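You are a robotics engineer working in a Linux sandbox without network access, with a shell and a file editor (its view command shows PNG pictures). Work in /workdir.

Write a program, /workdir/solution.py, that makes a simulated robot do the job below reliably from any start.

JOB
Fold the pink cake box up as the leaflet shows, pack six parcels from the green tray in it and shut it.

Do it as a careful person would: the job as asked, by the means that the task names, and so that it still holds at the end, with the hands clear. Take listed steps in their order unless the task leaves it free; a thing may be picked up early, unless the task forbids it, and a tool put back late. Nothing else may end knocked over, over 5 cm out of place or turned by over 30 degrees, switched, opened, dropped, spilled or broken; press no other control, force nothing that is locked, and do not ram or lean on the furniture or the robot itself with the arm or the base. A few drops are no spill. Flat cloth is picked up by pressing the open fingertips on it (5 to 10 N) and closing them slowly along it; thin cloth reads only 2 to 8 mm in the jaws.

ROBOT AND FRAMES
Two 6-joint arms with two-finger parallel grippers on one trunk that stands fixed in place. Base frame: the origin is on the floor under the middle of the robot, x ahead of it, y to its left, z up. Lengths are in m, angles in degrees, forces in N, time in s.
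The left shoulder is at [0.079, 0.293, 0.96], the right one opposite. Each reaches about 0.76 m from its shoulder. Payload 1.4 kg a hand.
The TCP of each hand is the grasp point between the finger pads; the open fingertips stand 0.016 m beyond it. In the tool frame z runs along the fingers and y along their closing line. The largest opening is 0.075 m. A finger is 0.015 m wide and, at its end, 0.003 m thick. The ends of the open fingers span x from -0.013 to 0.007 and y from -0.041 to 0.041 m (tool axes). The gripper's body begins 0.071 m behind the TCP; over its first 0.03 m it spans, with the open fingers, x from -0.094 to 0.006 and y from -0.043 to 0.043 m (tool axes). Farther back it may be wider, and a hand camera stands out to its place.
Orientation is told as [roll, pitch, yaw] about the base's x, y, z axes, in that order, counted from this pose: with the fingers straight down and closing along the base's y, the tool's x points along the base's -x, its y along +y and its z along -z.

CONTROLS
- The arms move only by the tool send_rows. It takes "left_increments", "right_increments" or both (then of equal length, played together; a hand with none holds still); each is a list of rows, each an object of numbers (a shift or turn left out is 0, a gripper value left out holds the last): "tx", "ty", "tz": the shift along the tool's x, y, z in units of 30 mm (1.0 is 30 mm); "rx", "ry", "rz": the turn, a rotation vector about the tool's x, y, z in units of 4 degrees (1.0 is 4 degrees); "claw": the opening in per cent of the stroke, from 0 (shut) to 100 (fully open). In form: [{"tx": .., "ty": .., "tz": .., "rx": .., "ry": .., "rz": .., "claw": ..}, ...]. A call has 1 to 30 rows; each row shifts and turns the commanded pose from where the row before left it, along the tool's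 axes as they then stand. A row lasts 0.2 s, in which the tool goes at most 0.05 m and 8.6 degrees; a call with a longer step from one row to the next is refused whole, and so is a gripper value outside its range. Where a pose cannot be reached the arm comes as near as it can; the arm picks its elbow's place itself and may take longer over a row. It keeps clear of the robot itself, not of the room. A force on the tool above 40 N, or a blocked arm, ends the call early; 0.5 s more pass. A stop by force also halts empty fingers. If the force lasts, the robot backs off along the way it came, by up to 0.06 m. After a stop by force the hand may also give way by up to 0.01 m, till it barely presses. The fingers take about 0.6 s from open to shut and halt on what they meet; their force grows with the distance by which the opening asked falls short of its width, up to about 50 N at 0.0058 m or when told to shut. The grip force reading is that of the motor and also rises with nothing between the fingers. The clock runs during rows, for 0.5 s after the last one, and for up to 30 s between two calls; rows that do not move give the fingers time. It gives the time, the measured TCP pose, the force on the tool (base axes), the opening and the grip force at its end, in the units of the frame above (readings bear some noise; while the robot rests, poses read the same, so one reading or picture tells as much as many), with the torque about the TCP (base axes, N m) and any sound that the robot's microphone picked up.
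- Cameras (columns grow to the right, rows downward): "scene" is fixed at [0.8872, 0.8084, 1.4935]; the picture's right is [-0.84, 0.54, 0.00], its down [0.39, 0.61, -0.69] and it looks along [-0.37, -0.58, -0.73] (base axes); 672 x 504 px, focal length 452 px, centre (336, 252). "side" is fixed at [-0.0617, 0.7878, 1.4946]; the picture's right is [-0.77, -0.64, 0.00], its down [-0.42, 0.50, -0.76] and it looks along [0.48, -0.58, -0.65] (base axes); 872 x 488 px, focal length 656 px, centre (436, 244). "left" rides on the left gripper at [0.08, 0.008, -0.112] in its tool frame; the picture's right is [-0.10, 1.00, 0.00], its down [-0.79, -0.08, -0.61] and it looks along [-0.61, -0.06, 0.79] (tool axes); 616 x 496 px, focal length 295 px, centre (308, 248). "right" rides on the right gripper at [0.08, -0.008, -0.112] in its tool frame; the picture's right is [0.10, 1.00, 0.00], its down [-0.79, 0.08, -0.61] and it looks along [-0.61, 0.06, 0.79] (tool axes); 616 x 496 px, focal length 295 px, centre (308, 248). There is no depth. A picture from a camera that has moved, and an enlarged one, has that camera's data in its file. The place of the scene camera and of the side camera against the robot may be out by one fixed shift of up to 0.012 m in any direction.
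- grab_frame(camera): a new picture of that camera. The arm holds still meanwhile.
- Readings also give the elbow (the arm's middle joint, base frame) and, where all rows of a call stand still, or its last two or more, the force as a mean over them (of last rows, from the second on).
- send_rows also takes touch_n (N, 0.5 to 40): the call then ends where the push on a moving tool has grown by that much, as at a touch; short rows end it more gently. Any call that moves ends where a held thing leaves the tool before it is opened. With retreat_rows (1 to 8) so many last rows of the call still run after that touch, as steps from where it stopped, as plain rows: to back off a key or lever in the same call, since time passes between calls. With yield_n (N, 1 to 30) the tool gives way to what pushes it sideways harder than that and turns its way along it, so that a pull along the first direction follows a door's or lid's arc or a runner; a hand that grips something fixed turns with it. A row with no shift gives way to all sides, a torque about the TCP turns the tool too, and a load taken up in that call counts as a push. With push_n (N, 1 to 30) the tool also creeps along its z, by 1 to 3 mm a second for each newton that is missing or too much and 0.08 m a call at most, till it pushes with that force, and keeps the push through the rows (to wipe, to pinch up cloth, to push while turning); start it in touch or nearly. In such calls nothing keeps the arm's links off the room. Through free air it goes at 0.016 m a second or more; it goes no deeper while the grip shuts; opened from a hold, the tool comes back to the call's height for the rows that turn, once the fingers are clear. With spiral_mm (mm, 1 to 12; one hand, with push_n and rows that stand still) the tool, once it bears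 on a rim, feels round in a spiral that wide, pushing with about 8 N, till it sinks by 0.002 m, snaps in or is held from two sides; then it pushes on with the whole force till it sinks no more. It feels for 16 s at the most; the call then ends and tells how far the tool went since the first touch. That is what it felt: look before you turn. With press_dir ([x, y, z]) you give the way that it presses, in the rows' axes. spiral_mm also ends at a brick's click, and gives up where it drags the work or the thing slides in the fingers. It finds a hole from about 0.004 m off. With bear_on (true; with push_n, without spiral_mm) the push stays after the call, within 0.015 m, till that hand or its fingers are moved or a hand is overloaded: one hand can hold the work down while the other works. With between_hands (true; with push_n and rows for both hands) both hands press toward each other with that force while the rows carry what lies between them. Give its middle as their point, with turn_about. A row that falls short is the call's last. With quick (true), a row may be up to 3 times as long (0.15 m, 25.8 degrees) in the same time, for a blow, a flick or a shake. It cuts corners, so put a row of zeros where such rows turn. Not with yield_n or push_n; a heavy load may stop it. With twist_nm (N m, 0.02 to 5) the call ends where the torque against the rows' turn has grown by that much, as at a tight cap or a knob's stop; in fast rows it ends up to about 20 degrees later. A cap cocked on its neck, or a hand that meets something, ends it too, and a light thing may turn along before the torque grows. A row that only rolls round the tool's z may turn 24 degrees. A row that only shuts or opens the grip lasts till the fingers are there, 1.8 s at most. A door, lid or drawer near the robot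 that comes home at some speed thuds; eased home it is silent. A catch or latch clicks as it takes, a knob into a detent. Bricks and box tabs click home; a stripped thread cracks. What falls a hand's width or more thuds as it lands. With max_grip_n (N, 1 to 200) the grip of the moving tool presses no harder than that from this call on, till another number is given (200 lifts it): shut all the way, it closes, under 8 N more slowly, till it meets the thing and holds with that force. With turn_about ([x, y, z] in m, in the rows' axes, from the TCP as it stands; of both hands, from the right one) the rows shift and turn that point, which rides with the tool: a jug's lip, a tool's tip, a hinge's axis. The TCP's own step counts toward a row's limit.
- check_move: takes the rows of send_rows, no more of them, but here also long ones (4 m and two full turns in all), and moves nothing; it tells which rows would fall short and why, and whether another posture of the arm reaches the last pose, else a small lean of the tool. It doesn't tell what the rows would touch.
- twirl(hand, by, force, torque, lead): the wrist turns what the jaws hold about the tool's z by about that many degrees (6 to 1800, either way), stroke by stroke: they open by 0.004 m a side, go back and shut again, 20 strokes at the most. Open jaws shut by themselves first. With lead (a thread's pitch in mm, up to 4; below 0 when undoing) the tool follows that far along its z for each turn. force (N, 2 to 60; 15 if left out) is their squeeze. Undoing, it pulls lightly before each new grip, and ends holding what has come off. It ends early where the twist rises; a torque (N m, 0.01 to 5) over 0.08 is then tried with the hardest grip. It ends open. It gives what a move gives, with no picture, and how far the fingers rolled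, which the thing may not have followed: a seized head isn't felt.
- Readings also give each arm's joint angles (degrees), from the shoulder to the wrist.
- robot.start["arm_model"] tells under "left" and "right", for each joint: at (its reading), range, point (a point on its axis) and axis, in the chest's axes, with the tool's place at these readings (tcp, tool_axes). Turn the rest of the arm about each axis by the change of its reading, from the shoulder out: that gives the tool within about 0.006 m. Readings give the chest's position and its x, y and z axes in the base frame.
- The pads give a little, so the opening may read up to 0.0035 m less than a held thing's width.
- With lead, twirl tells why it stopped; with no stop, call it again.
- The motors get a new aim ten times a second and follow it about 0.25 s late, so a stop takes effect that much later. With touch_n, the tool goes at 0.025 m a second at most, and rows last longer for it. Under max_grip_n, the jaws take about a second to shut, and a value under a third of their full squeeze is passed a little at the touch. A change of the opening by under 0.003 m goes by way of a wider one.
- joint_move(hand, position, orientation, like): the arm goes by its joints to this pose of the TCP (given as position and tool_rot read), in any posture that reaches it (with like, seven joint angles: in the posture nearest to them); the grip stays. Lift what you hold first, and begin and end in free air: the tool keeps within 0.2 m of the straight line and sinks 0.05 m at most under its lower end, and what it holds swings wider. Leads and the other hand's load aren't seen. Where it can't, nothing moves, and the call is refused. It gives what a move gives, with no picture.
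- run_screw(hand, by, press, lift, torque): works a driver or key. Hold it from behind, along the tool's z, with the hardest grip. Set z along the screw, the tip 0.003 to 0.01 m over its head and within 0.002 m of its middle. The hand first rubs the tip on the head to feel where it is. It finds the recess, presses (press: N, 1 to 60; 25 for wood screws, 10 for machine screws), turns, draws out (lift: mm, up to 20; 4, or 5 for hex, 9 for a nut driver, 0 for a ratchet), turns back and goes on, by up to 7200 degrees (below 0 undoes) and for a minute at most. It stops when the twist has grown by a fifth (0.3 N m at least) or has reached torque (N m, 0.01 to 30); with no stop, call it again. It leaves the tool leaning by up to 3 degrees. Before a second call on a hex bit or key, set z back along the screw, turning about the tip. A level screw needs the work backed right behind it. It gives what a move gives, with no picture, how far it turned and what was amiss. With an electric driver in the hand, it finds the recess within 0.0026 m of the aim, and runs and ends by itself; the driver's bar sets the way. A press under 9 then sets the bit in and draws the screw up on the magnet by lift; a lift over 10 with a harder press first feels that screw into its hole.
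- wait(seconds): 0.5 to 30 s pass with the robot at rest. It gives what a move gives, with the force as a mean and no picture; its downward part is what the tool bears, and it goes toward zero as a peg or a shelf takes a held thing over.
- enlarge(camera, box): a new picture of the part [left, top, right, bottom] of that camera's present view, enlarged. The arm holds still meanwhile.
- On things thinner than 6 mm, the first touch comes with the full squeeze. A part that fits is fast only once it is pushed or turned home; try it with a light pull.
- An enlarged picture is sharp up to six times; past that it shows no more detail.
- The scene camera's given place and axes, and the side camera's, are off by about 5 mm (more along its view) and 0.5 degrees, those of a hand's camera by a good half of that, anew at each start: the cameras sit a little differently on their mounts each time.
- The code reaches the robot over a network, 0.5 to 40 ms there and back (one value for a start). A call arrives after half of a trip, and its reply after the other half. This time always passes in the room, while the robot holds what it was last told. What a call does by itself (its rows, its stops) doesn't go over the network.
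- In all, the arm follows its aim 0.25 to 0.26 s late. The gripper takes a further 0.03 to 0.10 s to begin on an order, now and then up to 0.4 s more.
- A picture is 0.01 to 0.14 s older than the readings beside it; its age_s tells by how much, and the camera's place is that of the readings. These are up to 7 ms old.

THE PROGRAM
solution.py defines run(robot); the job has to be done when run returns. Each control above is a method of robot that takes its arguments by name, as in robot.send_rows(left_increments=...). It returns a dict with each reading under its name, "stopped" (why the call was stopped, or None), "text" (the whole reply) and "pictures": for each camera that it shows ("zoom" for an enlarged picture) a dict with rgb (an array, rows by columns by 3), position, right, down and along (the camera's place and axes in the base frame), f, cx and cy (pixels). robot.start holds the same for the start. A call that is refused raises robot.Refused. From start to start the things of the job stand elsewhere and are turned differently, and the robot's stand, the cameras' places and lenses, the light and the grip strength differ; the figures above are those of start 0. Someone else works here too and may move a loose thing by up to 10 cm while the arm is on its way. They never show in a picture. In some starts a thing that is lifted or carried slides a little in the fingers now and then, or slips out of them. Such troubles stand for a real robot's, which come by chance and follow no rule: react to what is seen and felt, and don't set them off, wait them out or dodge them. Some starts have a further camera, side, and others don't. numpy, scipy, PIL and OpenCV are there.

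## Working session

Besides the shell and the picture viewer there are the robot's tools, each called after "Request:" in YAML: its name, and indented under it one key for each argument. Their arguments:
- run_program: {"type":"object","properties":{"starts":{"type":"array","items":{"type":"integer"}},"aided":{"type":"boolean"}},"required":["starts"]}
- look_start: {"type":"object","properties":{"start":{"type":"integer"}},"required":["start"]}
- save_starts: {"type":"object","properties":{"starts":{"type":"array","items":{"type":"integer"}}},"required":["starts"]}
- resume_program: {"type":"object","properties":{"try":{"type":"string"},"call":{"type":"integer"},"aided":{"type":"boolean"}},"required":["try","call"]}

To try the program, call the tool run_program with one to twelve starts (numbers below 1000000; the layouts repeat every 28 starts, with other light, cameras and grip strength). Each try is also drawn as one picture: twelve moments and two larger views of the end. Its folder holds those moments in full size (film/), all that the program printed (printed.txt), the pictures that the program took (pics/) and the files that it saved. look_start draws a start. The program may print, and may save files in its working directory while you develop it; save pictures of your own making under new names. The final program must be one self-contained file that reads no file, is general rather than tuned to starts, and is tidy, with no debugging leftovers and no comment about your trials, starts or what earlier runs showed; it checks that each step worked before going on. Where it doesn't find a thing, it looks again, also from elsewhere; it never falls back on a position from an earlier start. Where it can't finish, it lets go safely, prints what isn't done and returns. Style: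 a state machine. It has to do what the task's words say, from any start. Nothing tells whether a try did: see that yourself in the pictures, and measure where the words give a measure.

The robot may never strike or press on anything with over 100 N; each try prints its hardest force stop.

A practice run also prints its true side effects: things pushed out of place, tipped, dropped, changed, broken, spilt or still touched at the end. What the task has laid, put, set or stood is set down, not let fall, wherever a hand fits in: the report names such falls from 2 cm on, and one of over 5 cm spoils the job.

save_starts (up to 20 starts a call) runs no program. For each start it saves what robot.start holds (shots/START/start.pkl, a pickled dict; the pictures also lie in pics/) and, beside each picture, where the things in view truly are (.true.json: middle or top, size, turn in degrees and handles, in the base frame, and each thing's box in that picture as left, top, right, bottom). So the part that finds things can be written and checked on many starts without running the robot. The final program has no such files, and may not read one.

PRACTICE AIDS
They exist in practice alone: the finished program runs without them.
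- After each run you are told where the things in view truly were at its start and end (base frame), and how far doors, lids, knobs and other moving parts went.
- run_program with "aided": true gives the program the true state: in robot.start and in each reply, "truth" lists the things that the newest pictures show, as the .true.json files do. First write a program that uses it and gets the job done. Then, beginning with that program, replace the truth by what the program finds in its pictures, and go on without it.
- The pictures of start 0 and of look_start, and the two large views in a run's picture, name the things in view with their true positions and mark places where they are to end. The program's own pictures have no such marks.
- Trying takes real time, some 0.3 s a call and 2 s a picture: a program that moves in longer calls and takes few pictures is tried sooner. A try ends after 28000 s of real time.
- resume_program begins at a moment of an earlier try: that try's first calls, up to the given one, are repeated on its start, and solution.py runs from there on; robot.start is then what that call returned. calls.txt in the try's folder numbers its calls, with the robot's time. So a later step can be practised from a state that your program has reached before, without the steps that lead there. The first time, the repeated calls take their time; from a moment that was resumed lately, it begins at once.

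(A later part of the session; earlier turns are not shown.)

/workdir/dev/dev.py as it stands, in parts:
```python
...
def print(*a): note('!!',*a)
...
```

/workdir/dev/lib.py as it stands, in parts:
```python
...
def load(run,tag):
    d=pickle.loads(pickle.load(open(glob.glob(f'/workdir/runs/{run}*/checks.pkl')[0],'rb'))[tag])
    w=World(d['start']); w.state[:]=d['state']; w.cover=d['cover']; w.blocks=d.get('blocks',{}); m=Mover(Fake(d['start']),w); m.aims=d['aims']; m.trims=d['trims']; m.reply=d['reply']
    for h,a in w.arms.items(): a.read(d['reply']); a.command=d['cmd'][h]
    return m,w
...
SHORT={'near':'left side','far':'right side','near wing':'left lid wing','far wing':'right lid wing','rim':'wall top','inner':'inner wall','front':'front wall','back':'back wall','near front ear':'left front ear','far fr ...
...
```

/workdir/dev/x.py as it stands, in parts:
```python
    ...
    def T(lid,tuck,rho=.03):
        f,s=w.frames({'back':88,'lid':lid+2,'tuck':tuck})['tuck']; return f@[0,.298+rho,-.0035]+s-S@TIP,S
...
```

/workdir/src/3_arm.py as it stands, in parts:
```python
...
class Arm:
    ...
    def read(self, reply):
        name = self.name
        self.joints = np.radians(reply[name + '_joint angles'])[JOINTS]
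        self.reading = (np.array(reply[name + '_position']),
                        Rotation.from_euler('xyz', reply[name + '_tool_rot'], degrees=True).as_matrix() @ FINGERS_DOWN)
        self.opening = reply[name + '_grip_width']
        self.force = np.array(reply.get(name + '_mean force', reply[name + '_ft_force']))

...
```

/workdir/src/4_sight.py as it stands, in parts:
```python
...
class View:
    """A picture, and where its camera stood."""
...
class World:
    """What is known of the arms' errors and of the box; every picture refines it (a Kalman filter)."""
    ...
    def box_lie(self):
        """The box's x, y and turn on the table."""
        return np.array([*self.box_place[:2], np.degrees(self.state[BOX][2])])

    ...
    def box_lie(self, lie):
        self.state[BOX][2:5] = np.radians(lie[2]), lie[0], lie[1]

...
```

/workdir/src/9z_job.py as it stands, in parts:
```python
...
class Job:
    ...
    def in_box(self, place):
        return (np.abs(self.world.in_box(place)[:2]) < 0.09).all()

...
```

```bash
cd /workdir && cat > dev/v.py <<'E'
"""v.py run n0 n1 [hinges,...] : per-call trace"""
import sys
exec(open('/workdir/dev/lib.py').read())
SHORT['tuck']='lid flap'
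def opened(run):
    d=glob.glob(f'/workdir/runs/{run}*')[0]; st,pics,log,L=pickle.load(open(d+'/log.pkl','rb')); st['pictures']=pics
    return d,st,log,L
def true_angles(truth): return {k:t['now'] for k,v in SHORT.items() for t in truth or [] if t['name'].endswith(v) and 'now' in t}
def true_box(truth): return next(([*t['centre'],t['yaw'],t['tilt']] for t in truth or [] if t['name']=='pink cake box'),None)
def ab(k): return ''.join(x[0] for x in k.split()) if ' ' in k else k[:3]
def at(run,n):
    """world and view as at the look of call n"""
    d,st,log,L=opened(run); l=[l for l in L if l['n']==n]; w=World(st); e=[e for e in log if e['n']==n][0]
    if l: w.state[:]=l[0]['state']; w.cover=l[0]['cover'].astype('f8'); w.loose=l[0]['loose']
    else: w.state[:]=e['state']
    r=[x for x in log if x['n']<=n and 'left_position' in x['reply']][-1]['reply']
    for a in w.arms.values(): a.read(r)
    f=glob.glob(d+'/pics/%03d_*.png'%n)[0]; p=json.load(open(f[:-4]+'.json')); p['rgb']=cv2.imread(f)[...,::-1].copy()
    for k in('position','right','down','along'): p[k]=np.array(p[k])
    return w,View(w,e['args']['camera'],p),e
if __name__=='__main__':
    d,st,log,L=opened(sys.argv[1]); w=World(st); H=sys.argv[4].split(',') if len(sys.argv)>4 else []; I=lambda v:' '.join('%.0f'%x for x in v)
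    for e in log:
        if int(sys.argv[2])<=e['n']<=int(sys.argv[3]) and e['call'] in('send_rows','wait'):
            r=e['reply']; w.state[:]=e['state']; T=true_angles(r.get('truth')); B=true_box(r.get('truth'))
            fn=[x for x in e['where'] if x[0] not in('call','play','follow','run','line','rest','grip')][0]; s='%d %s'%(e['n'],fn[0][:9])
            hands=[h for h in w.arms if h+'_increments' in e['args']]
            if not hands and e['args'].get('seconds',0)<1: continue
            for h in hands or ['left']:
                a=w.arms[h]; a.read(r); p,R=a.pose
                tips=[w.in_box(p+R@[0,k*a.opening/2,.016])*1e3+[0,0,1.5] for k in((1,-1) if a.opening>.002 else (0,))]
                s+=' %s%s [%s] F[%s] w%.1f/%.0f'%(h[0],e['args'].get(h+'_increments',''),'|'.join(map(I,tips)),I(a.force@w.box_axes),a.opening*1e3,r[h+'_finger_force'])
            if B: s+=' box[%s]'%I([*(w.in_box(B[:3])*1e3),B[3]-w.box_lie[2]])
            print(s,*['%s=%.0f'%(ab(k),v) for k,v in T.items() if ab(k) in H],(r['stopped'] or '')[11:17])
E
python3 dev/v.py 069_start18 138 146 far; python3 dev/v.py 069_start18 169 179 far; python3 - <<'E'
import pickle
L=pickle.load(open('/workdir/runs/069_start18/log.pkl','rb'))[2]
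print([e['reply']['stopped'] for e in L if e['reply'].get('stopped')])
E
for k in 0 5 23; do echo == $k; grep -E "STATE|STOP|!!|BAD|OUT|REF" runs/069_start$k/log.txt | cut -c1-120; done
```

```text
138 settle l2 [128 1 50|54 0 50] F[1 0 1] w74.2/0 box[6 -1 -1 -0] far=50 
139 settle l2 [129 0 49|54 -0 50] F[-6 1 2] w74.2/0 box[6 -1 -1 -0] far=50 
140 nip l7 [128 -0 2|53 -1 3] F[-3 0 13] w74.2/0 box[1 0 -1 -0] far=43 
141 nip l5 [94 -1 1|55 -1 1] F[3 -1 22] w38.9/0 box[1 0 -1 -0] far=81 
142 nip l6 [94 -1 15|49 -0 -2] F[-1 -0 27] w48.8/0 box[1 0 -1 -0] far=89 
143 nip l6 [80 -1 21|48 -1 -4] F[-1 0 24] w40.9/0 box[0 0 -1 -0] far=109 
144 nip l6 [82 -1 24|58 -1 4] F[-3 -1 8] w31.0/1 box[1 0 -1 -0] far=120 row 2 
145 nip l [85 -1 28|61 -1 7] F[1 -0 4] w31.7/1 box[-1 -0 -1 -1] far=112 
146 nip l11 [128 -1 70|55 -1 57] F[-0 -1 -1] w74.6/0 box[-1 -0 -1 -1] far=63 
169 settle l2 [123 0 59|49 0 61] F[-4 -1 0] w73.6/0 box[6 -1 0 -0] far=85 
170 settle l2 [123 0 59|49 0 61] F[-5 0 1] w73.6/0 box[6 -1 0 -0] far=85 
171 nip l8 [120 0 0|47 -0 3] F[2 -1 16] w73.3/0 box[6 -1 -1 -0] far=85 
172 nip l5 [95 -0 -1|47 -0 1] F[7 -2 21] w47.9/15 box[10 -1 -0 -0] far=100 
173 nip l6 [94 -1 17|41 0 -1] F[1 -0 25] w55.8/0 box[9 -1 -0 -0] far=98 
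174 nip l6 [76 0 23|41 1 -3] F[-2 0 24] w44.2/0 box[9 -1 -0 -0] far=120 
175 nip l6 [65 -1 14|50 -1 2] F[7 -1 15] w18.5/7 box[8 -0 -0 -0] far=144 
176 nip l [63 -2 12|49 -1 1] F[6 -0 15] w18.5/7 box[8 -1 -1 -0] far=148 
177 nip l12 [73 -2 22|56 -2 7] F[2 0 4] w22.4/1 box[7 -1 -1 -0] far=138 row 2 
178 travel l10 [22 1 80] F[-3 1 1] w2.0/52 box[-59 2 26 -1] far=85 
['stopped in row 2 (left hand): the force on the tool passed its limit at 40 N (the readings are from after the stop); the commanded pose is now the measured one', 'stopped in row 2 (left hand): the force on the tool passed its limit at 40 N (the readings are from after the stop); the commanded pose is now the measured one']
== 0
0 STATE survey t=0 [0 0 0] 
0 STATE calibrate t=0 [492 284 -14] 
31 STATE near_side t=57 [489 288 -13] 
45 STOP nip<fold_flap<near_side stopped in row 5 (left hand): the force on the tool passed its limit a
73 STOP nip<fold_flap<near_side stopped in row 5 (left hand): the force on the tool passed its limit a
126 STATE far_side t=201 [416 288 -17] nea=86 nfe=-4 nbe=-4
157 STOP nip<fold_flap<far_side stopped in row 10 (left hand): the force on the tool passed its limit 
201 STOP nip<fold_flap<far_side stopped in row 6 (left hand): the force on the tool passed its limit a
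223 STATE ears t=352 [363 278 -14] nea=84 far=82
328   see s turn_ear 0.36/132 BAD d [0 0 0] e [-6 -1  2] far=83(76) ffe=91(89) fbe=80(89) nfe=95 nbe=-30(89)
383 !! Trying to fold the ears in: an ear does not stay in
383 STATE recover t=685 [396 265  -6] nea=74 far=73 nfe=89 nbe=92 fbe=89
386 STATE ears t=688 [396 265  -6] nea=74 far=73 nfe=89 ffe=89 nbe=92 fbe=89
538 !! Trying to fold the ears in: an ear does not stay in
538 STATE recover t=996 [398 269  -6] nea=72 far=73 nfe=90 nbe=92 fbe=89
541 STATE ears t=999 [398 269  -6] nea=72 far=73 nfe=90 ffe=89 nbe=92 fbe=89
544   see l slide_box 0.33/160 BAD d [0 0 0] e [-11   1   0] ffe=-0(89) fbe=2(89) nea=87(72) nfe=14(90) nbe=-30(92)
544 !! Trying to fold the ears in: the box has moved
544 STATE recover t=1004 [398 269  -6] nea=72 nfe=90 ffe=89 nbe=92 fbe=89
549 STATE ears t=1012 [398 271  -5] nea=72 far=73 nfe=90 ffe=89 nbe=92 fbe=89
552   see l slide_box 0.33/158 BAD d [0 0 0] e [-11   3   1] ffe=90(89) fbe=-22(89) nea=86(72) nfe=14(90) nbe=-30(92)
552 !! Trying to fold the ears in: the box has moved
552 STATE recover t=1017 [398 271  -5] nea=72 nfe=90 ffe=89 nbe=92 fbe=89
557 STATE ears t=1025 [398 271  -5] nea=72 far=73 nfe=90 ffe=89 nbe=92 fbe=89
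560   see l slide_box 0.36/156 BAD d [0 0 0] e [-11   3   1] ffe=91(89) fbe=-22(89) nea=86(72) nfe=13(90) nbe=-30(92)
560 !! Trying to fold the ears in: the box has moved
== 5
0 STATE survey t=0 [0 0 0] 
0 STATE calibrate t=0 [510 239  15] 
31 STATE near_side t=54 [497 244  15] 
57 STOP nip<fold_flap<near_side stopped in row 3 (left hand): the force on the tool passed its limit a
96 STATE far_side t=156 [434 254  10] nea=84 nfe=-3 nbe=-3
127 STOP nip<fold_flap<far_side stopped in row 4 (left hand): the force on the tool passed its limit a
195 STATE ears t=309 [332 302 -13] nea=83 far=86 nfe=-2 ffe=-6 fbe=-6
321   see s turn_ear 0.33/222 BAD d [0 0 0] e [-2  0 -2] far=86(78) ffe=86(89) fbe=-21(89) nea=84(75) nfe=0(90) nbe=-13
340   see s turn_ear 0.29/322 BAD d [0 0 0] e [-1 -4  1] far=85(75) ffe=97(89) fbe=76(89) nea=83(75) nfe=14 nbe=-13(89)
396   see s turn_ear 0.29/305 BAD d [0 0 0] e [ 0 -3  2] far=85(74) ffe=96(89) fbe=76(89) nea=82(72) nfe=18 nbe=-11(89)
415 !! Trying to fold the ears in: an ear does not stay in
415 STATE recover t=789 [394 278  -8] nea=72 far=74 nfe=90 nbe=90 fbe=89
418 STATE ears t=792 [395 278  -8] nea=72 far=74 nfe=90 ffe=89 nbe=90 fbe=89
587 !! Trying to fold the ears in: an ear does not stay in
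587 STATE recover t=1167 [394 280  -7] nea=70 far=76 nfe=90 nbe=90 fbe=89
590 STATE ears t=1170 [395 279  -7] nea=70 far=76 nfe=90 ffe=89 nbe=90 fbe=89
601   see s slide_box 0.30/338 BAD d [0 0 0] e [ 0 -4  3] ffe=95(89) fbe=88(89) nea=74(85) nfe=16(90) nbe=94(90)
601 !! Trying to fold the ears in: the near front ear is out of reach
601 STATE recover t=1184 [405 272   0] nea=85 nfe=90 ffe=89 nbe=90 fbe=89
604 STATE ears t=1219 [397 273  -3] nea=85 far=76 nfe=90 ffe=89 nbe=90 fbe=89
607   see l slide_box 0.36/162 BAD d [0 0 0] e [-8 -3  0] ffe=94(89) fbe=88(89) nea=74(85) nfe=21(90) nbe=108(90)
607 !! Trying to fold the ears in: the box has moved
607 STATE recover t=1224 [397 273  -3] nea=85 nfe=90 ffe=89 nbe=90 fbe=89
612 STATE ears t=1232 [398 276  -2] nea=85 far=76 nfe=90 ffe=89 nbe=90 fbe=89
728 !! Trying to fold the ears in: an ear does not stay in
== 23
0 STATE survey t=0 [0 0 0] 
0 STATE calibrate t=0 [551 254  37] 
31 STATE near_side t=59 [550 253  38] 
75 STOP nip<fold_flap<near_side stopped in row 6 (left hand): the held thing left the tool; the comman
98 STATE far_side t=160 [448 262  33] nea=86 nfe=-8 nbe=-8
133 STOP realign<nip<fold_flap<far_side stopped (left hand): the held thing left the tool; the commanded pose 
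164 STOP nip<fold_flap<far_side stopped in row 5 (left hand): the force on the tool passed its limit a
187 STATE ears t=297 [425 257  -9] nea=85 far=84 ffe=-4 nbe=-8 fbe=-4
199 !! Trying to fold the ears in: the near front ear is out of reach
199 STATE recover t=309 [439 250  -8] nea=86 far=84 nfe=-8 nbe=-8
202 STATE ears t=344 [438 253  -7] nea=86 far=84 nfe=-8 ffe=-4 nbe=-8 fbe=-4
202 !! Trying to fold the ears in: the near front ear is out of reach
202 STATE recover t=344 [438 253  -7] nea=86 far=84 nfe=-8 ffe=-4 nbe=-8 fbe=-4
205 STATE ears t=376 [439 253  -7] nea=86 far=84 nfe=-8 ffe=-4 nbe=-8 fbe=-4
216 !! Trying to fold the ears in: the near front ear is out of reach
216 STATE recover t=389 [439 251  -2] nea=86 far=84 nfe=-8 nbe=-8
219 STATE ears t=424 [437 251  -2] nea=86 far=84 nfe=-8 ffe=-4 nbe=-8 fbe=-4
251 OUT OF REACH travel<pin<turn_ear<ears
252 !! Trying to fold the ears in: the right hand was stopped on its way (the arm did not follow)
252 STATE recover t=503 [436 257 -11] nea=86 far=84 nfe=89 ffe=-4 fbe=-4
253 OUT OF REACH let_go<recover
259 STATE ears t=517 [436 260 -11] nea=86 far=84 nfe=89 nbe=-8 fbe=-4
270 !! Trying to fold the ears in: the near front ear is out of reach
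```

```bash
cd /workdir && ls && wc -l src/*
```

```text
b
bak
build.py
dev
dry.txt
p
pics
rect.py
runs
sheet.py
shots
solution.py
src
start0
    67 src/1_basics.py
    91 src/2_box.py
   206 src/3_arm.py
   399 src/4_sight.py
   109 src/5_finding.py
   303 src/6_motion.py
   522 src/7_folds.py
   187 src/8_lid.py
    92 src/9_parcels.py
   328 src/9z_job.py
  2304 total
## Context 9 (06:55)
Design: canonical fold pose; LEFT arm always places parcels, right only relays to table in front of the box; hover look before every op; summed angle profiles (hand + scene zoom).
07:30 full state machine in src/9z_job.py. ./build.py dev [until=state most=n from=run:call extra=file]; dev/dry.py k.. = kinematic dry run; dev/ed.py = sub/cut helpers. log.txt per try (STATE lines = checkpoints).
```

```bash
cd /workdir && cat src/1_basics.py src/2_box.py src/3_arm.py
```

```text
"""Fold the pink cake box, pack the six parcels and shut it."""
import re
from collections import Counter, namedtuple
from itertools import product

import cv2
import numpy as np
from scipy.spatial.transform import Rotation

TABLE = 0.72
UP = np.array([0., 0., 1.])
FINGERS_DOWN = np.diag([-1., 1., -1.])


class Trouble(Exception):
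    """A step did not turn out as it should."""


def unit(v):
    v = np.asarray(v, float)
    return v / np.linalg.norm(v)


def turn(vector):
    """Rotation matrix of a rotation vector."""
    return cv2.Rodrigues(np.asarray(vector, float))[0]


def turn_vector(matrix):
    return Rotation.from_matrix(matrix).as_rotvec()


def about(axis, degrees):
    return turn(unit(axis) * np.radians(degrees))


def nearest_rotation(matrix):
    u, _, v = np.linalg.svd(matrix)
    return u @ v


def cross(a, b):
    return a[..., [1, 2, 0]] * b[..., [2, 0, 1]] - a[..., [2, 0, 1]] * b[..., [1, 2, 0]]


def spun(vectors, axis, angles):
    """Vectors turned about a unit axis, each by its own angle."""
    cos, sin = np.cos(angles)[..., None], np.sin(angles)[..., None]
    return vectors * cos + cross(axis, vectors) * sin + axis * (vectors * axis).sum(-1, keepdims=True) * (1 - cos)


def angle_about(axis, start, end):
    """The turn about a unit axis that takes one vector toward another."""
    return np.arctan2((cross(start, end) * axis).sum(-1), (start * end).sum(-1) - (start @ axis) * (end @ axis))


def mm(*values):
    return np.array(values, float) / 1000


def ray(degrees):
    return np.array([np.cos(np.radians(degrees)), np.sin(np.radians(degrees))])


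def wrapped(degrees, period=360):
    return (degrees + period / 2) % period - period / 2


# ---------------------------------------------------------------- the box
CARD = 0.003


def _mirror(outline):
    return [(-x, y) for x, y in outline[::-1]]


def _both(half):
    return half + _mirror(half)


def _panels():
    """name -> (parent, a point of the hinge, outward direction, outline); flat, in mm."""
    side = [(94.55, -83.2), (143.6, -83.2), (143.6, 83.2), (94.55, 83.2)]
    front_ear = [(97.5, -142), (131.7, -142), (141.7, -122.5), (141.7, -83.2), (97.5, -83.2)]
    back_ear = [(97.5, 83.2), (141.7, 83.2), (141.7, 119.7), (132, 139), (97.5, 139)]
    wing = [(90, 142), (99.5, 144.6), (107, 150), (114.8, 158.7), (123, 172), (131, 187),
            (131, 275), (90, 290.5)]
    panels = {
        'floor': (None, (0, 0), (0, 1), _both([(94.55, -86.6), (94.55, 86.6)])),
        'front': ('floor', (0, -86.6), (0, -1), _both([(96, -135.7), (96, -91), (94.55, -86.6)])),
        'rim': ('front', (0, -135.7), (0, -1), _both([(92, -142.3), (92, -135.7)])),
        'inner': ('rim', (0, -142.3), (0, -1),
                  _both([(34.6, -188), (36, -191), (68, -191), (69.3, -188), (89.2, -188), (91.7, -142.3)])),
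        'back': ('floor', (0, 86.6), (0, 1), _both([(94.5, 86.6), (94.5, 136)])),
        'lid': ('back', (0, 136), (0, 1), _both([(90.3, 136), (90.3, 298)])),
        'tuck': ('lid', (0, 298), (0, 1), _both([(85.3, 298), (74, 338)])),
    }
    for name, sign, flip in (('far', 1, list), ('near', -1, _mirror)):
        panels[name] = ('floor', (sign * 94.55, 0), (sign, 0), flip(side))
        panels[name + ' front ear'] = (name, (0, -83.2), (0, -1), flip(front_ear))
        panels[name + ' back ear'] = (name, (0, 83.2), (0, 1), flip(back_ear))
        panels[name + ' wing'] = ('lid', (sign * 90, 0), (sign, 0), flip(wing))
    return {name: (parent, np.array([*hinge, 0]) / 1000, np.array([*out, 0.]), np.array(outline) / 1000)
            for name, (parent, hinge, out, outline) in panels.items()}


PANELS = _panels()
SLOTS = [np.array(o) / 1000 for s in ([(33.8, -81.8), (33.8, -77.1), (70.3, -77.1), (70.3, -81.8)],)
         for o in (s, _mirror(s))]


def carried_by(hinges):
    """The panels that move when these creases are folded."""
    moved = set(hinges)
    for name, (parent, *_) in PANELS.items():
        if parent in moved:
            moved.add(name)
    return moved


def inside(outline, points):
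    """Which of the points lie within the polygon."""
    x, y = points[:, 0, None], points[:, 1, None]
    (x0, y0), (x1, y1) = outline.T, np.roll(outline, -1, 0).T
    crosses = ((y0 > y) != (y1 > y)) & (x < x0 + (y - y0) * (x1 - x0) / (y1 - y0 + 1e-12))
    return crosses.sum(1) % 2 == 1


def _edge_samples(spacing=0.004):
    """Points along the cut edges: their panel, place and outward normal in the flat blank."""
    owner, place, normal = [], [], []
    for index, (name, (_, _, _, outline)) in enumerate(PANELS.items()):
        for loop in [outline] + (SLOTS if name == 'floor' else []):
            for a, b in zip(loop, np.roll(loop, -1, 0)):
                count = int(np.linalg.norm(b - a) / spacing)
                out = unit([(b - a)[1], (a - b)[0]])
                for t in (np.arange(count) + 0.5) / max(count, 1):
                    point = a + t * (b - a)
                    beyond = (point + 0.0008 * out)[None]
                    if loop is not outline or not any(inside(p[3], beyond)[0] for p in PANELS.values()):
                        owner.append(index), place.append([*point, 0]), normal.append([*out, 0])
    return np.array(owner), np.array(place), np.array(normal)


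EDGE_OWNER, EDGE_PLACE, EDGE_NORMAL = _edge_samples()


def panel_frames(angles):
    """Turn and shift of each panel from the flat blank to the box's frame."""
    frames = {}
    for name, (parent, hinge, out, _) in PANELS.items():
        if parent is None:
            frames[name] = np.eye(3), np.zeros(3)
            continue
        turn, shift = frames[parent]
        fold = turn @ cv2.Rodrigues(np.array([out[1], -out[0], 0]) * np.radians(angles.get(name, 0.)))[0]
        frames[name] = fold, turn @ hinge + shift - fold @ hinge
    return frames


# ---------------------------------------------------------------- the arms
FINGERTIP = 0.016
STROKE = 0.075
TRUNK = 0.15
LINK = 0.045
JOINTS = [0, 1, 3, 4, 5, 6]
# The errors of an arm: a small turn and shift ahead of each joint, each joint's sag per N m,
# and the turn and shift of the camera on its mount.
ARM_ERRORS = 48
SAG, MOUNT = slice(36, 42), slice(42, 48)
USUAL_SAG = np.radians([0, 0.03, 0.05, 0.5, 0.6, 0])
MOTOR_GIVE = np.radians([0.17, 0.17, 0.14, 3.0, 3.0, 4.5])


def finger_points(side, opening):
    """Corners of a finger in the tool's frame."""
    profile = mm((6, 16, 3), (-7, 16, 3), (6, -14, 8), (-33, -14, 7), (6, -53, 24), (-65, -40, 14),
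                 (-94, -48, 22), (-94, -66, 22), (6, -66, 24))
    return np.array([(x, side * (opening / 2 + y), z) for x, z, thick in profile for y in (0, thick)])


def block_points(low, high):
    return mm(*[(x, y, z) for x in (low[0], high[0]) for y in (low[1], high[1]) for z in (low[2], high[2])])


PALM = block_points((-96, -45, -85), (7, 45, -63))
WRIST = block_points((-92, -30, -190), (-14, 30, -85))
STALK = block_points((-20, -20, -134), (100, 20, -98))


def _outline_points(sections, spacing):
    """Points round a body that is given by its cross-sections: z, least and most x, least and most y."""
    sections, points = np.array(sections, float), []
    for z in np.linspace(sections[0, 0], sections[-1, 0], int(np.ptp(sections[:, 0]) / spacing) + 2):
        x0, x1, y0, y1 = (np.interp(z, sections[:, 0], column) for column in sections.T[1:])
        xs, ys = (np.linspace(a, b, int((b - a) / spacing) + 2) for a, b in ((x0, x1), (y0, y1)))
        points += [(x, y, z) for x in xs for y in ys if x in (x0, x1) or y in (y0, y1) or z == sections[-1, 0]]
    return np.array(points) / 1000


FINGER_SKIN = _outline_points([(-66, -94, 6, 0, 24), (-48, -94, 6, 0, 20), (-40, -65, 6, 0, 17), (-26, -45, 6, 0, 12),
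                               (-6, -26, 6, 0, 7), (16, -7, 6, 0, 3)], 9)
BODY_SKIN = np.vstack([_outline_points([(-100, -96, 7, -55, 55), (-64, -96, 7, -55, 55)], 12),
                       _outline_points([(-225, -90, 0, -40, 40), (-100, -90, -5, -35, 35)], 18),
                       _outline_points([(-134, 0, 100, -22, 22), (-96, 0, 100, -22, 22)], 12)])


def hand_skin(opening):
    """Points all over the hand, and the gap that each should keep from other things."""
    finger = FINGER_SKIN + [0, opening / 2, 0]
    points = np.vstack([finger, finger * [1, -1, 1], BODY_SKIN])
    return points, np.clip(0.12 * (FINGERTIP - points[:, 2]) - 0.001, -0.003, 0.01)


def camera_pose(picture):
    return np.array(picture['position']), nearest_rotation(np.column_stack([picture[k] for k in ('right', 'down', 'along')]))


class Arm:
    """Kinematics of one arm, as its motors read it and as it truly stands."""

    def __init__(self, name, start, errors):
        model, chest = start['arm_model'][name], np.round(start['chest position'], 3)
        self.name, self.errors = name, errors
        self.home = np.radians(model['at'])[JOINTS]
        self.limits = np.radians(model['range'])[JOINTS]
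        self.points = np.array(model['point'])[JOINTS] + chest
        self.axes = np.array([unit(a) for a in np.array(model['axis'])[JOINTS]])
        self.tcp = np.array(model['tcp']) + chest
        self.tool = nearest_rotation(np.array(model['tool_axes']).T)
        self.read(start)
        self.command = self.reading
        place, axes = camera_pose(start['pictures'][name])
        self.camera = (place - self.reading[0]) @ self.reading[1], self.reading[1].T @ axes

    def error_spread(self):
        spread = np.zeros(ARM_ERRORS)
        for i, axis in enumerate(self.axes):
            spread[6 * i:6 * i + 6] = [np.radians(0.3)] * 3 + [0.0008] * 3
        spread[:6] = [np.radians(1.0)] * 3 + [0.003] * 3
        spread[SAG] = np.radians([1e-3, 0.05, 0.15, 0.3, 0.3, 0.1])
        spread[MOUNT] = [np.radians(0.35)] * 3 + [0.004] * 3
        cover = np.diag(spread ** 2)
        for i, axis in enumerate(self.axes):
            cover[6 * i:6 * i + 3, 6 * i:6 * i + 3] += np.outer(axis, axis) * np.radians(1.2 if i < 2 else 2.2) ** 2
        return cover

    def read(self, reply):
        name = self.name
        self.joints = np.radians(reply[name + '_joint angles'])[JOINTS]
        self.reading = (np.array(reply[name + '_position']),
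                        Rotation.from_euler('xyz', reply[name + '_tool_rot'], degrees=True).as_matrix() @ FINGERS_DOWN)
        self.opening = reply[name + '_grip_width']
        self.force = np.array(reply.get(name + '_mean force', reply[name + '_ft_force']))

    def chain(self, joints, errors=None):
        """TCP, tool axes, and for each joint its point, its axis and the axes of the link ahead of it."""
        links, points = np.zeros((6, 3, 3)), np.zeros((6, 3))
        axes, shift = np.eye(3), np.zeros(3)
        for i in range(6):
            links[i], points[i] = axes, axes @ self.points[i] + shift
            if errors is not None:
                points[i] += axes @ errors[6 * i + 3:6 * i + 6]
                axes = axes @ turn(errors[6 * i:6 * i + 3])
            axes = axes @ turn(self.axes[i] * (joints[i] - self.home[i]))
            shift = points[i] - axes @ self.points[i]
        return axes @ self.tcp + shift, axes @ self.tool, points, np.einsum('ijk,ik->ij', links, self.axes), links

    def weight_torques(self, joints):
        tcp, tool, points, axes, _ = self.chain(joints)
        centres = np.array([points[0], (points[1] + points[2]) / 2, (points[2] + points[3]) / 2,
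                            points[4], points[5], tcp + tool @ mm(-40, 0, -100)])
        weights = 9.81 * np.array([0, 1.5, 1.0, 0.45, 0.4, 0.7])
        levers = np.array([weights[i:] @ (centres[i:] - points[i]) for i in range(6)])
        return (cross(levers, -UP) * axes).sum(1)

    def true_chain(self, joints):
        return self.chain(joints + (USUAL_SAG + self.errors[SAG]) * self.weight_torques(joints), self.errors)

    def corrected(self, place, axes):
        """Where a frame on the hand truly is that the motors read at this place."""
        (read_tcp, read_tool), (tcp, tool) = self.chain(self.joints)[:2], self.true_chain(self.joints)[:2]
        change = tool @ read_tool.T
        return tcp + change @ (place - read_tcp), change @ axes

    @property
    def pose(self):
        return self.corrected(*self.reading)

    def reach(self, tcps, tools):
        """Rough joint readings for many poses at once, and the degrees that are left to the nearest limit."""
        (base, shoulder, elbow, wrist, side, roll), (swing, pitch, _, _, yaw, twist) = self.points, self.axes
        crossing = side + yaw * ((roll - side) @ yaw)
        hubs = tcps + tools @ ((crossing - self.tcp) @ self.tool)
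        turns = np.zeros(hubs.shape[:-1] + (6,))
        turns[..., 0] = angle_about(swing, crossing - base, hubs - base)
        centres = base + spun(hubs - base, swing, -turns[..., 0])
        ahead, across = (spun(tools @ (v @ self.tool), swing, -turns[..., 0]) for v in (twist, yaw))
        turns[..., 4] = (np.arcsin(np.clip(ahead @ pitch, -1, 1)) - np.arcsin(twist @ pitch)) * np.sign(cross(yaw, twist) @ pitch)
        bend = angle_about(pitch, spun(twist, yaw, turns[..., 4]), ahead)
        turns[..., 5] = angle_about(twist, yaw, spun(spun(across, pitch, -bend), yaw, -turns[..., 4]))
        span = centres - spun(crossing - wrist, pitch, bend) - shoulder
        upper, lower = elbow - shoulder, wrist - elbow
        cosine = ((span ** 2).sum(-1) - upper @ upper - lower @ lower) / (2 * np.linalg.norm(upper) * np.linalg.norm(lower))
        turns[..., 2] = np.arccos(np.clip(cosine, -1, 1)) - angle_about(pitch, upper, lower)
        turns[..., 1] = angle_about(pitch, upper + spun(lower, pitch, turns[..., 2]), span)
        turns[..., 3] = bend - turns[..., 1] - turns[..., 2]
        offsets = (self.errors[:36].reshape(6, 6)[:, :3] * self.axes).sum(1)
        joints = (self.home + turns - offsets + np.pi) % (2 * np.pi) - np.pi
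        room = np.minimum(np.degrees(joints - self.limits[:, 0]) - [0, 0, 20, 0, 0, 0], np.degrees(self.limits[:, 1] - joints) - [0, 0, 8, 0, 0, 0])
        return joints, np.minimum(room.min(-1), (hubs[..., 0] - TRUNK) * 500)

    def solve(self, tcp, tool, seed=None, margin=2.):
        """Joint readings that bring the hand truly to this pose, or None."""
        low, high = self.limits[:, 0] + np.radians(margin), self.limits[:, 1] - np.radians(margin)
        if seed is None:
            seed = self.reach(tcp, tool)[0]
        joints, last = np.clip(seed, low, high), np.inf
        for _ in range(40):
            place, axes, points, joint_axes, _ = self.true_chain(joints)
            miss = np.r_[tcp - place, 0.2 * turn_vector(tool @ axes.T)]
            size = np.linalg.norm(miss)
            if size < 1e-4:
                return joints
            if abs(last - size) < 2e-5:
                break
            slopes = np.vstack([cross(joint_axes, place - points).T, 0.2 * joint_axes.T])
            step = slopes.T @ np.linalg.solve(slopes @ slopes.T + 5e-5 * np.eye(6), miss)
            joints, last = np.clip(joints + step * min(1, 0.4 / np.abs(step).max()), low, high), size
        return None

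    def pushing(self, joints, force, point):
        """Joint aims with which the soft arm, standing at these angles, pushes so at a point of the tool."""
        tcp, tool, points, axes, _ = self.true_chain(joints)
        return joints + (MOTOR_GIVE + USUAL_SAG) * (cross(axes, tcp + tool @ point - points) @ force)

    def blocks(self, joints=None, opening=None):
        """The hand and forearm as blocks: middle, axes and half size."""
        tcp, tool, points = self.true_chain(self.joints if joints is None else joints)[:3]
        half = 500 * (self.opening if opening is None else opening)
        corners = [((-28, -half - 7, -8), (6, half + 7, 16)), ((-55, -half - 14, -33), (6, half + 14, -8)),
                   ((-96, -half - 24, -66), (7, half + 24, -33)), ((-96, -62, -100), (7, 62, -64)),
                   ((-90, -42, -260), (0, 42, -100)), ((0, -22, -134), (100, 22, -96))]
        blocks = [(tcp + tool @ (mm(*low) + mm(*high)) / 2, tool, (mm(*high) - mm(*low)) / 2) for low, high in corners]
        for start, end in zip(points[2:5], points[3:6]):
            axes = np.linalg.qr(np.column_stack([end - start, UP, [1, 2, 3]]))[0]
            blocks.append(((start + end) / 2, axes, np.array([np.linalg.norm(end - start) / 2, 0, 0]) + LINK))
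        return blocks

    def spine(self, joints):
        """Points along the middle of the links from the elbow on."""
        points = self.true_chain(joints)[2]
        return np.vstack([np.linspace(start, end, count) for start, end, count in zip(points[2:5], points[3:], (8, 3, 3))])

    def hand_parts(self, opening=None):
        opening = self.opening if opening is None else opening
        return [finger_points(1, opening), finger_points(-1, opening), PALM, WRIST, STALK]

    def bodies(self):
        """The arm as convex point clouds in the room, the hand's parts first."""
        tcp, tool, points = self.true_chain(self.joints)[:3]
        ball = np.vstack([np.eye(3), -np.eye(3), block_points((-600,) * 3, (600,) * 3)])
        links = [np.vstack([points[i] + 0.05 * ball, points[i + 1] + 0.05 * ball]) for i in range(1, 5)]
        return [tcp + part @ tool.T for part in self.hand_parts()] + links
```

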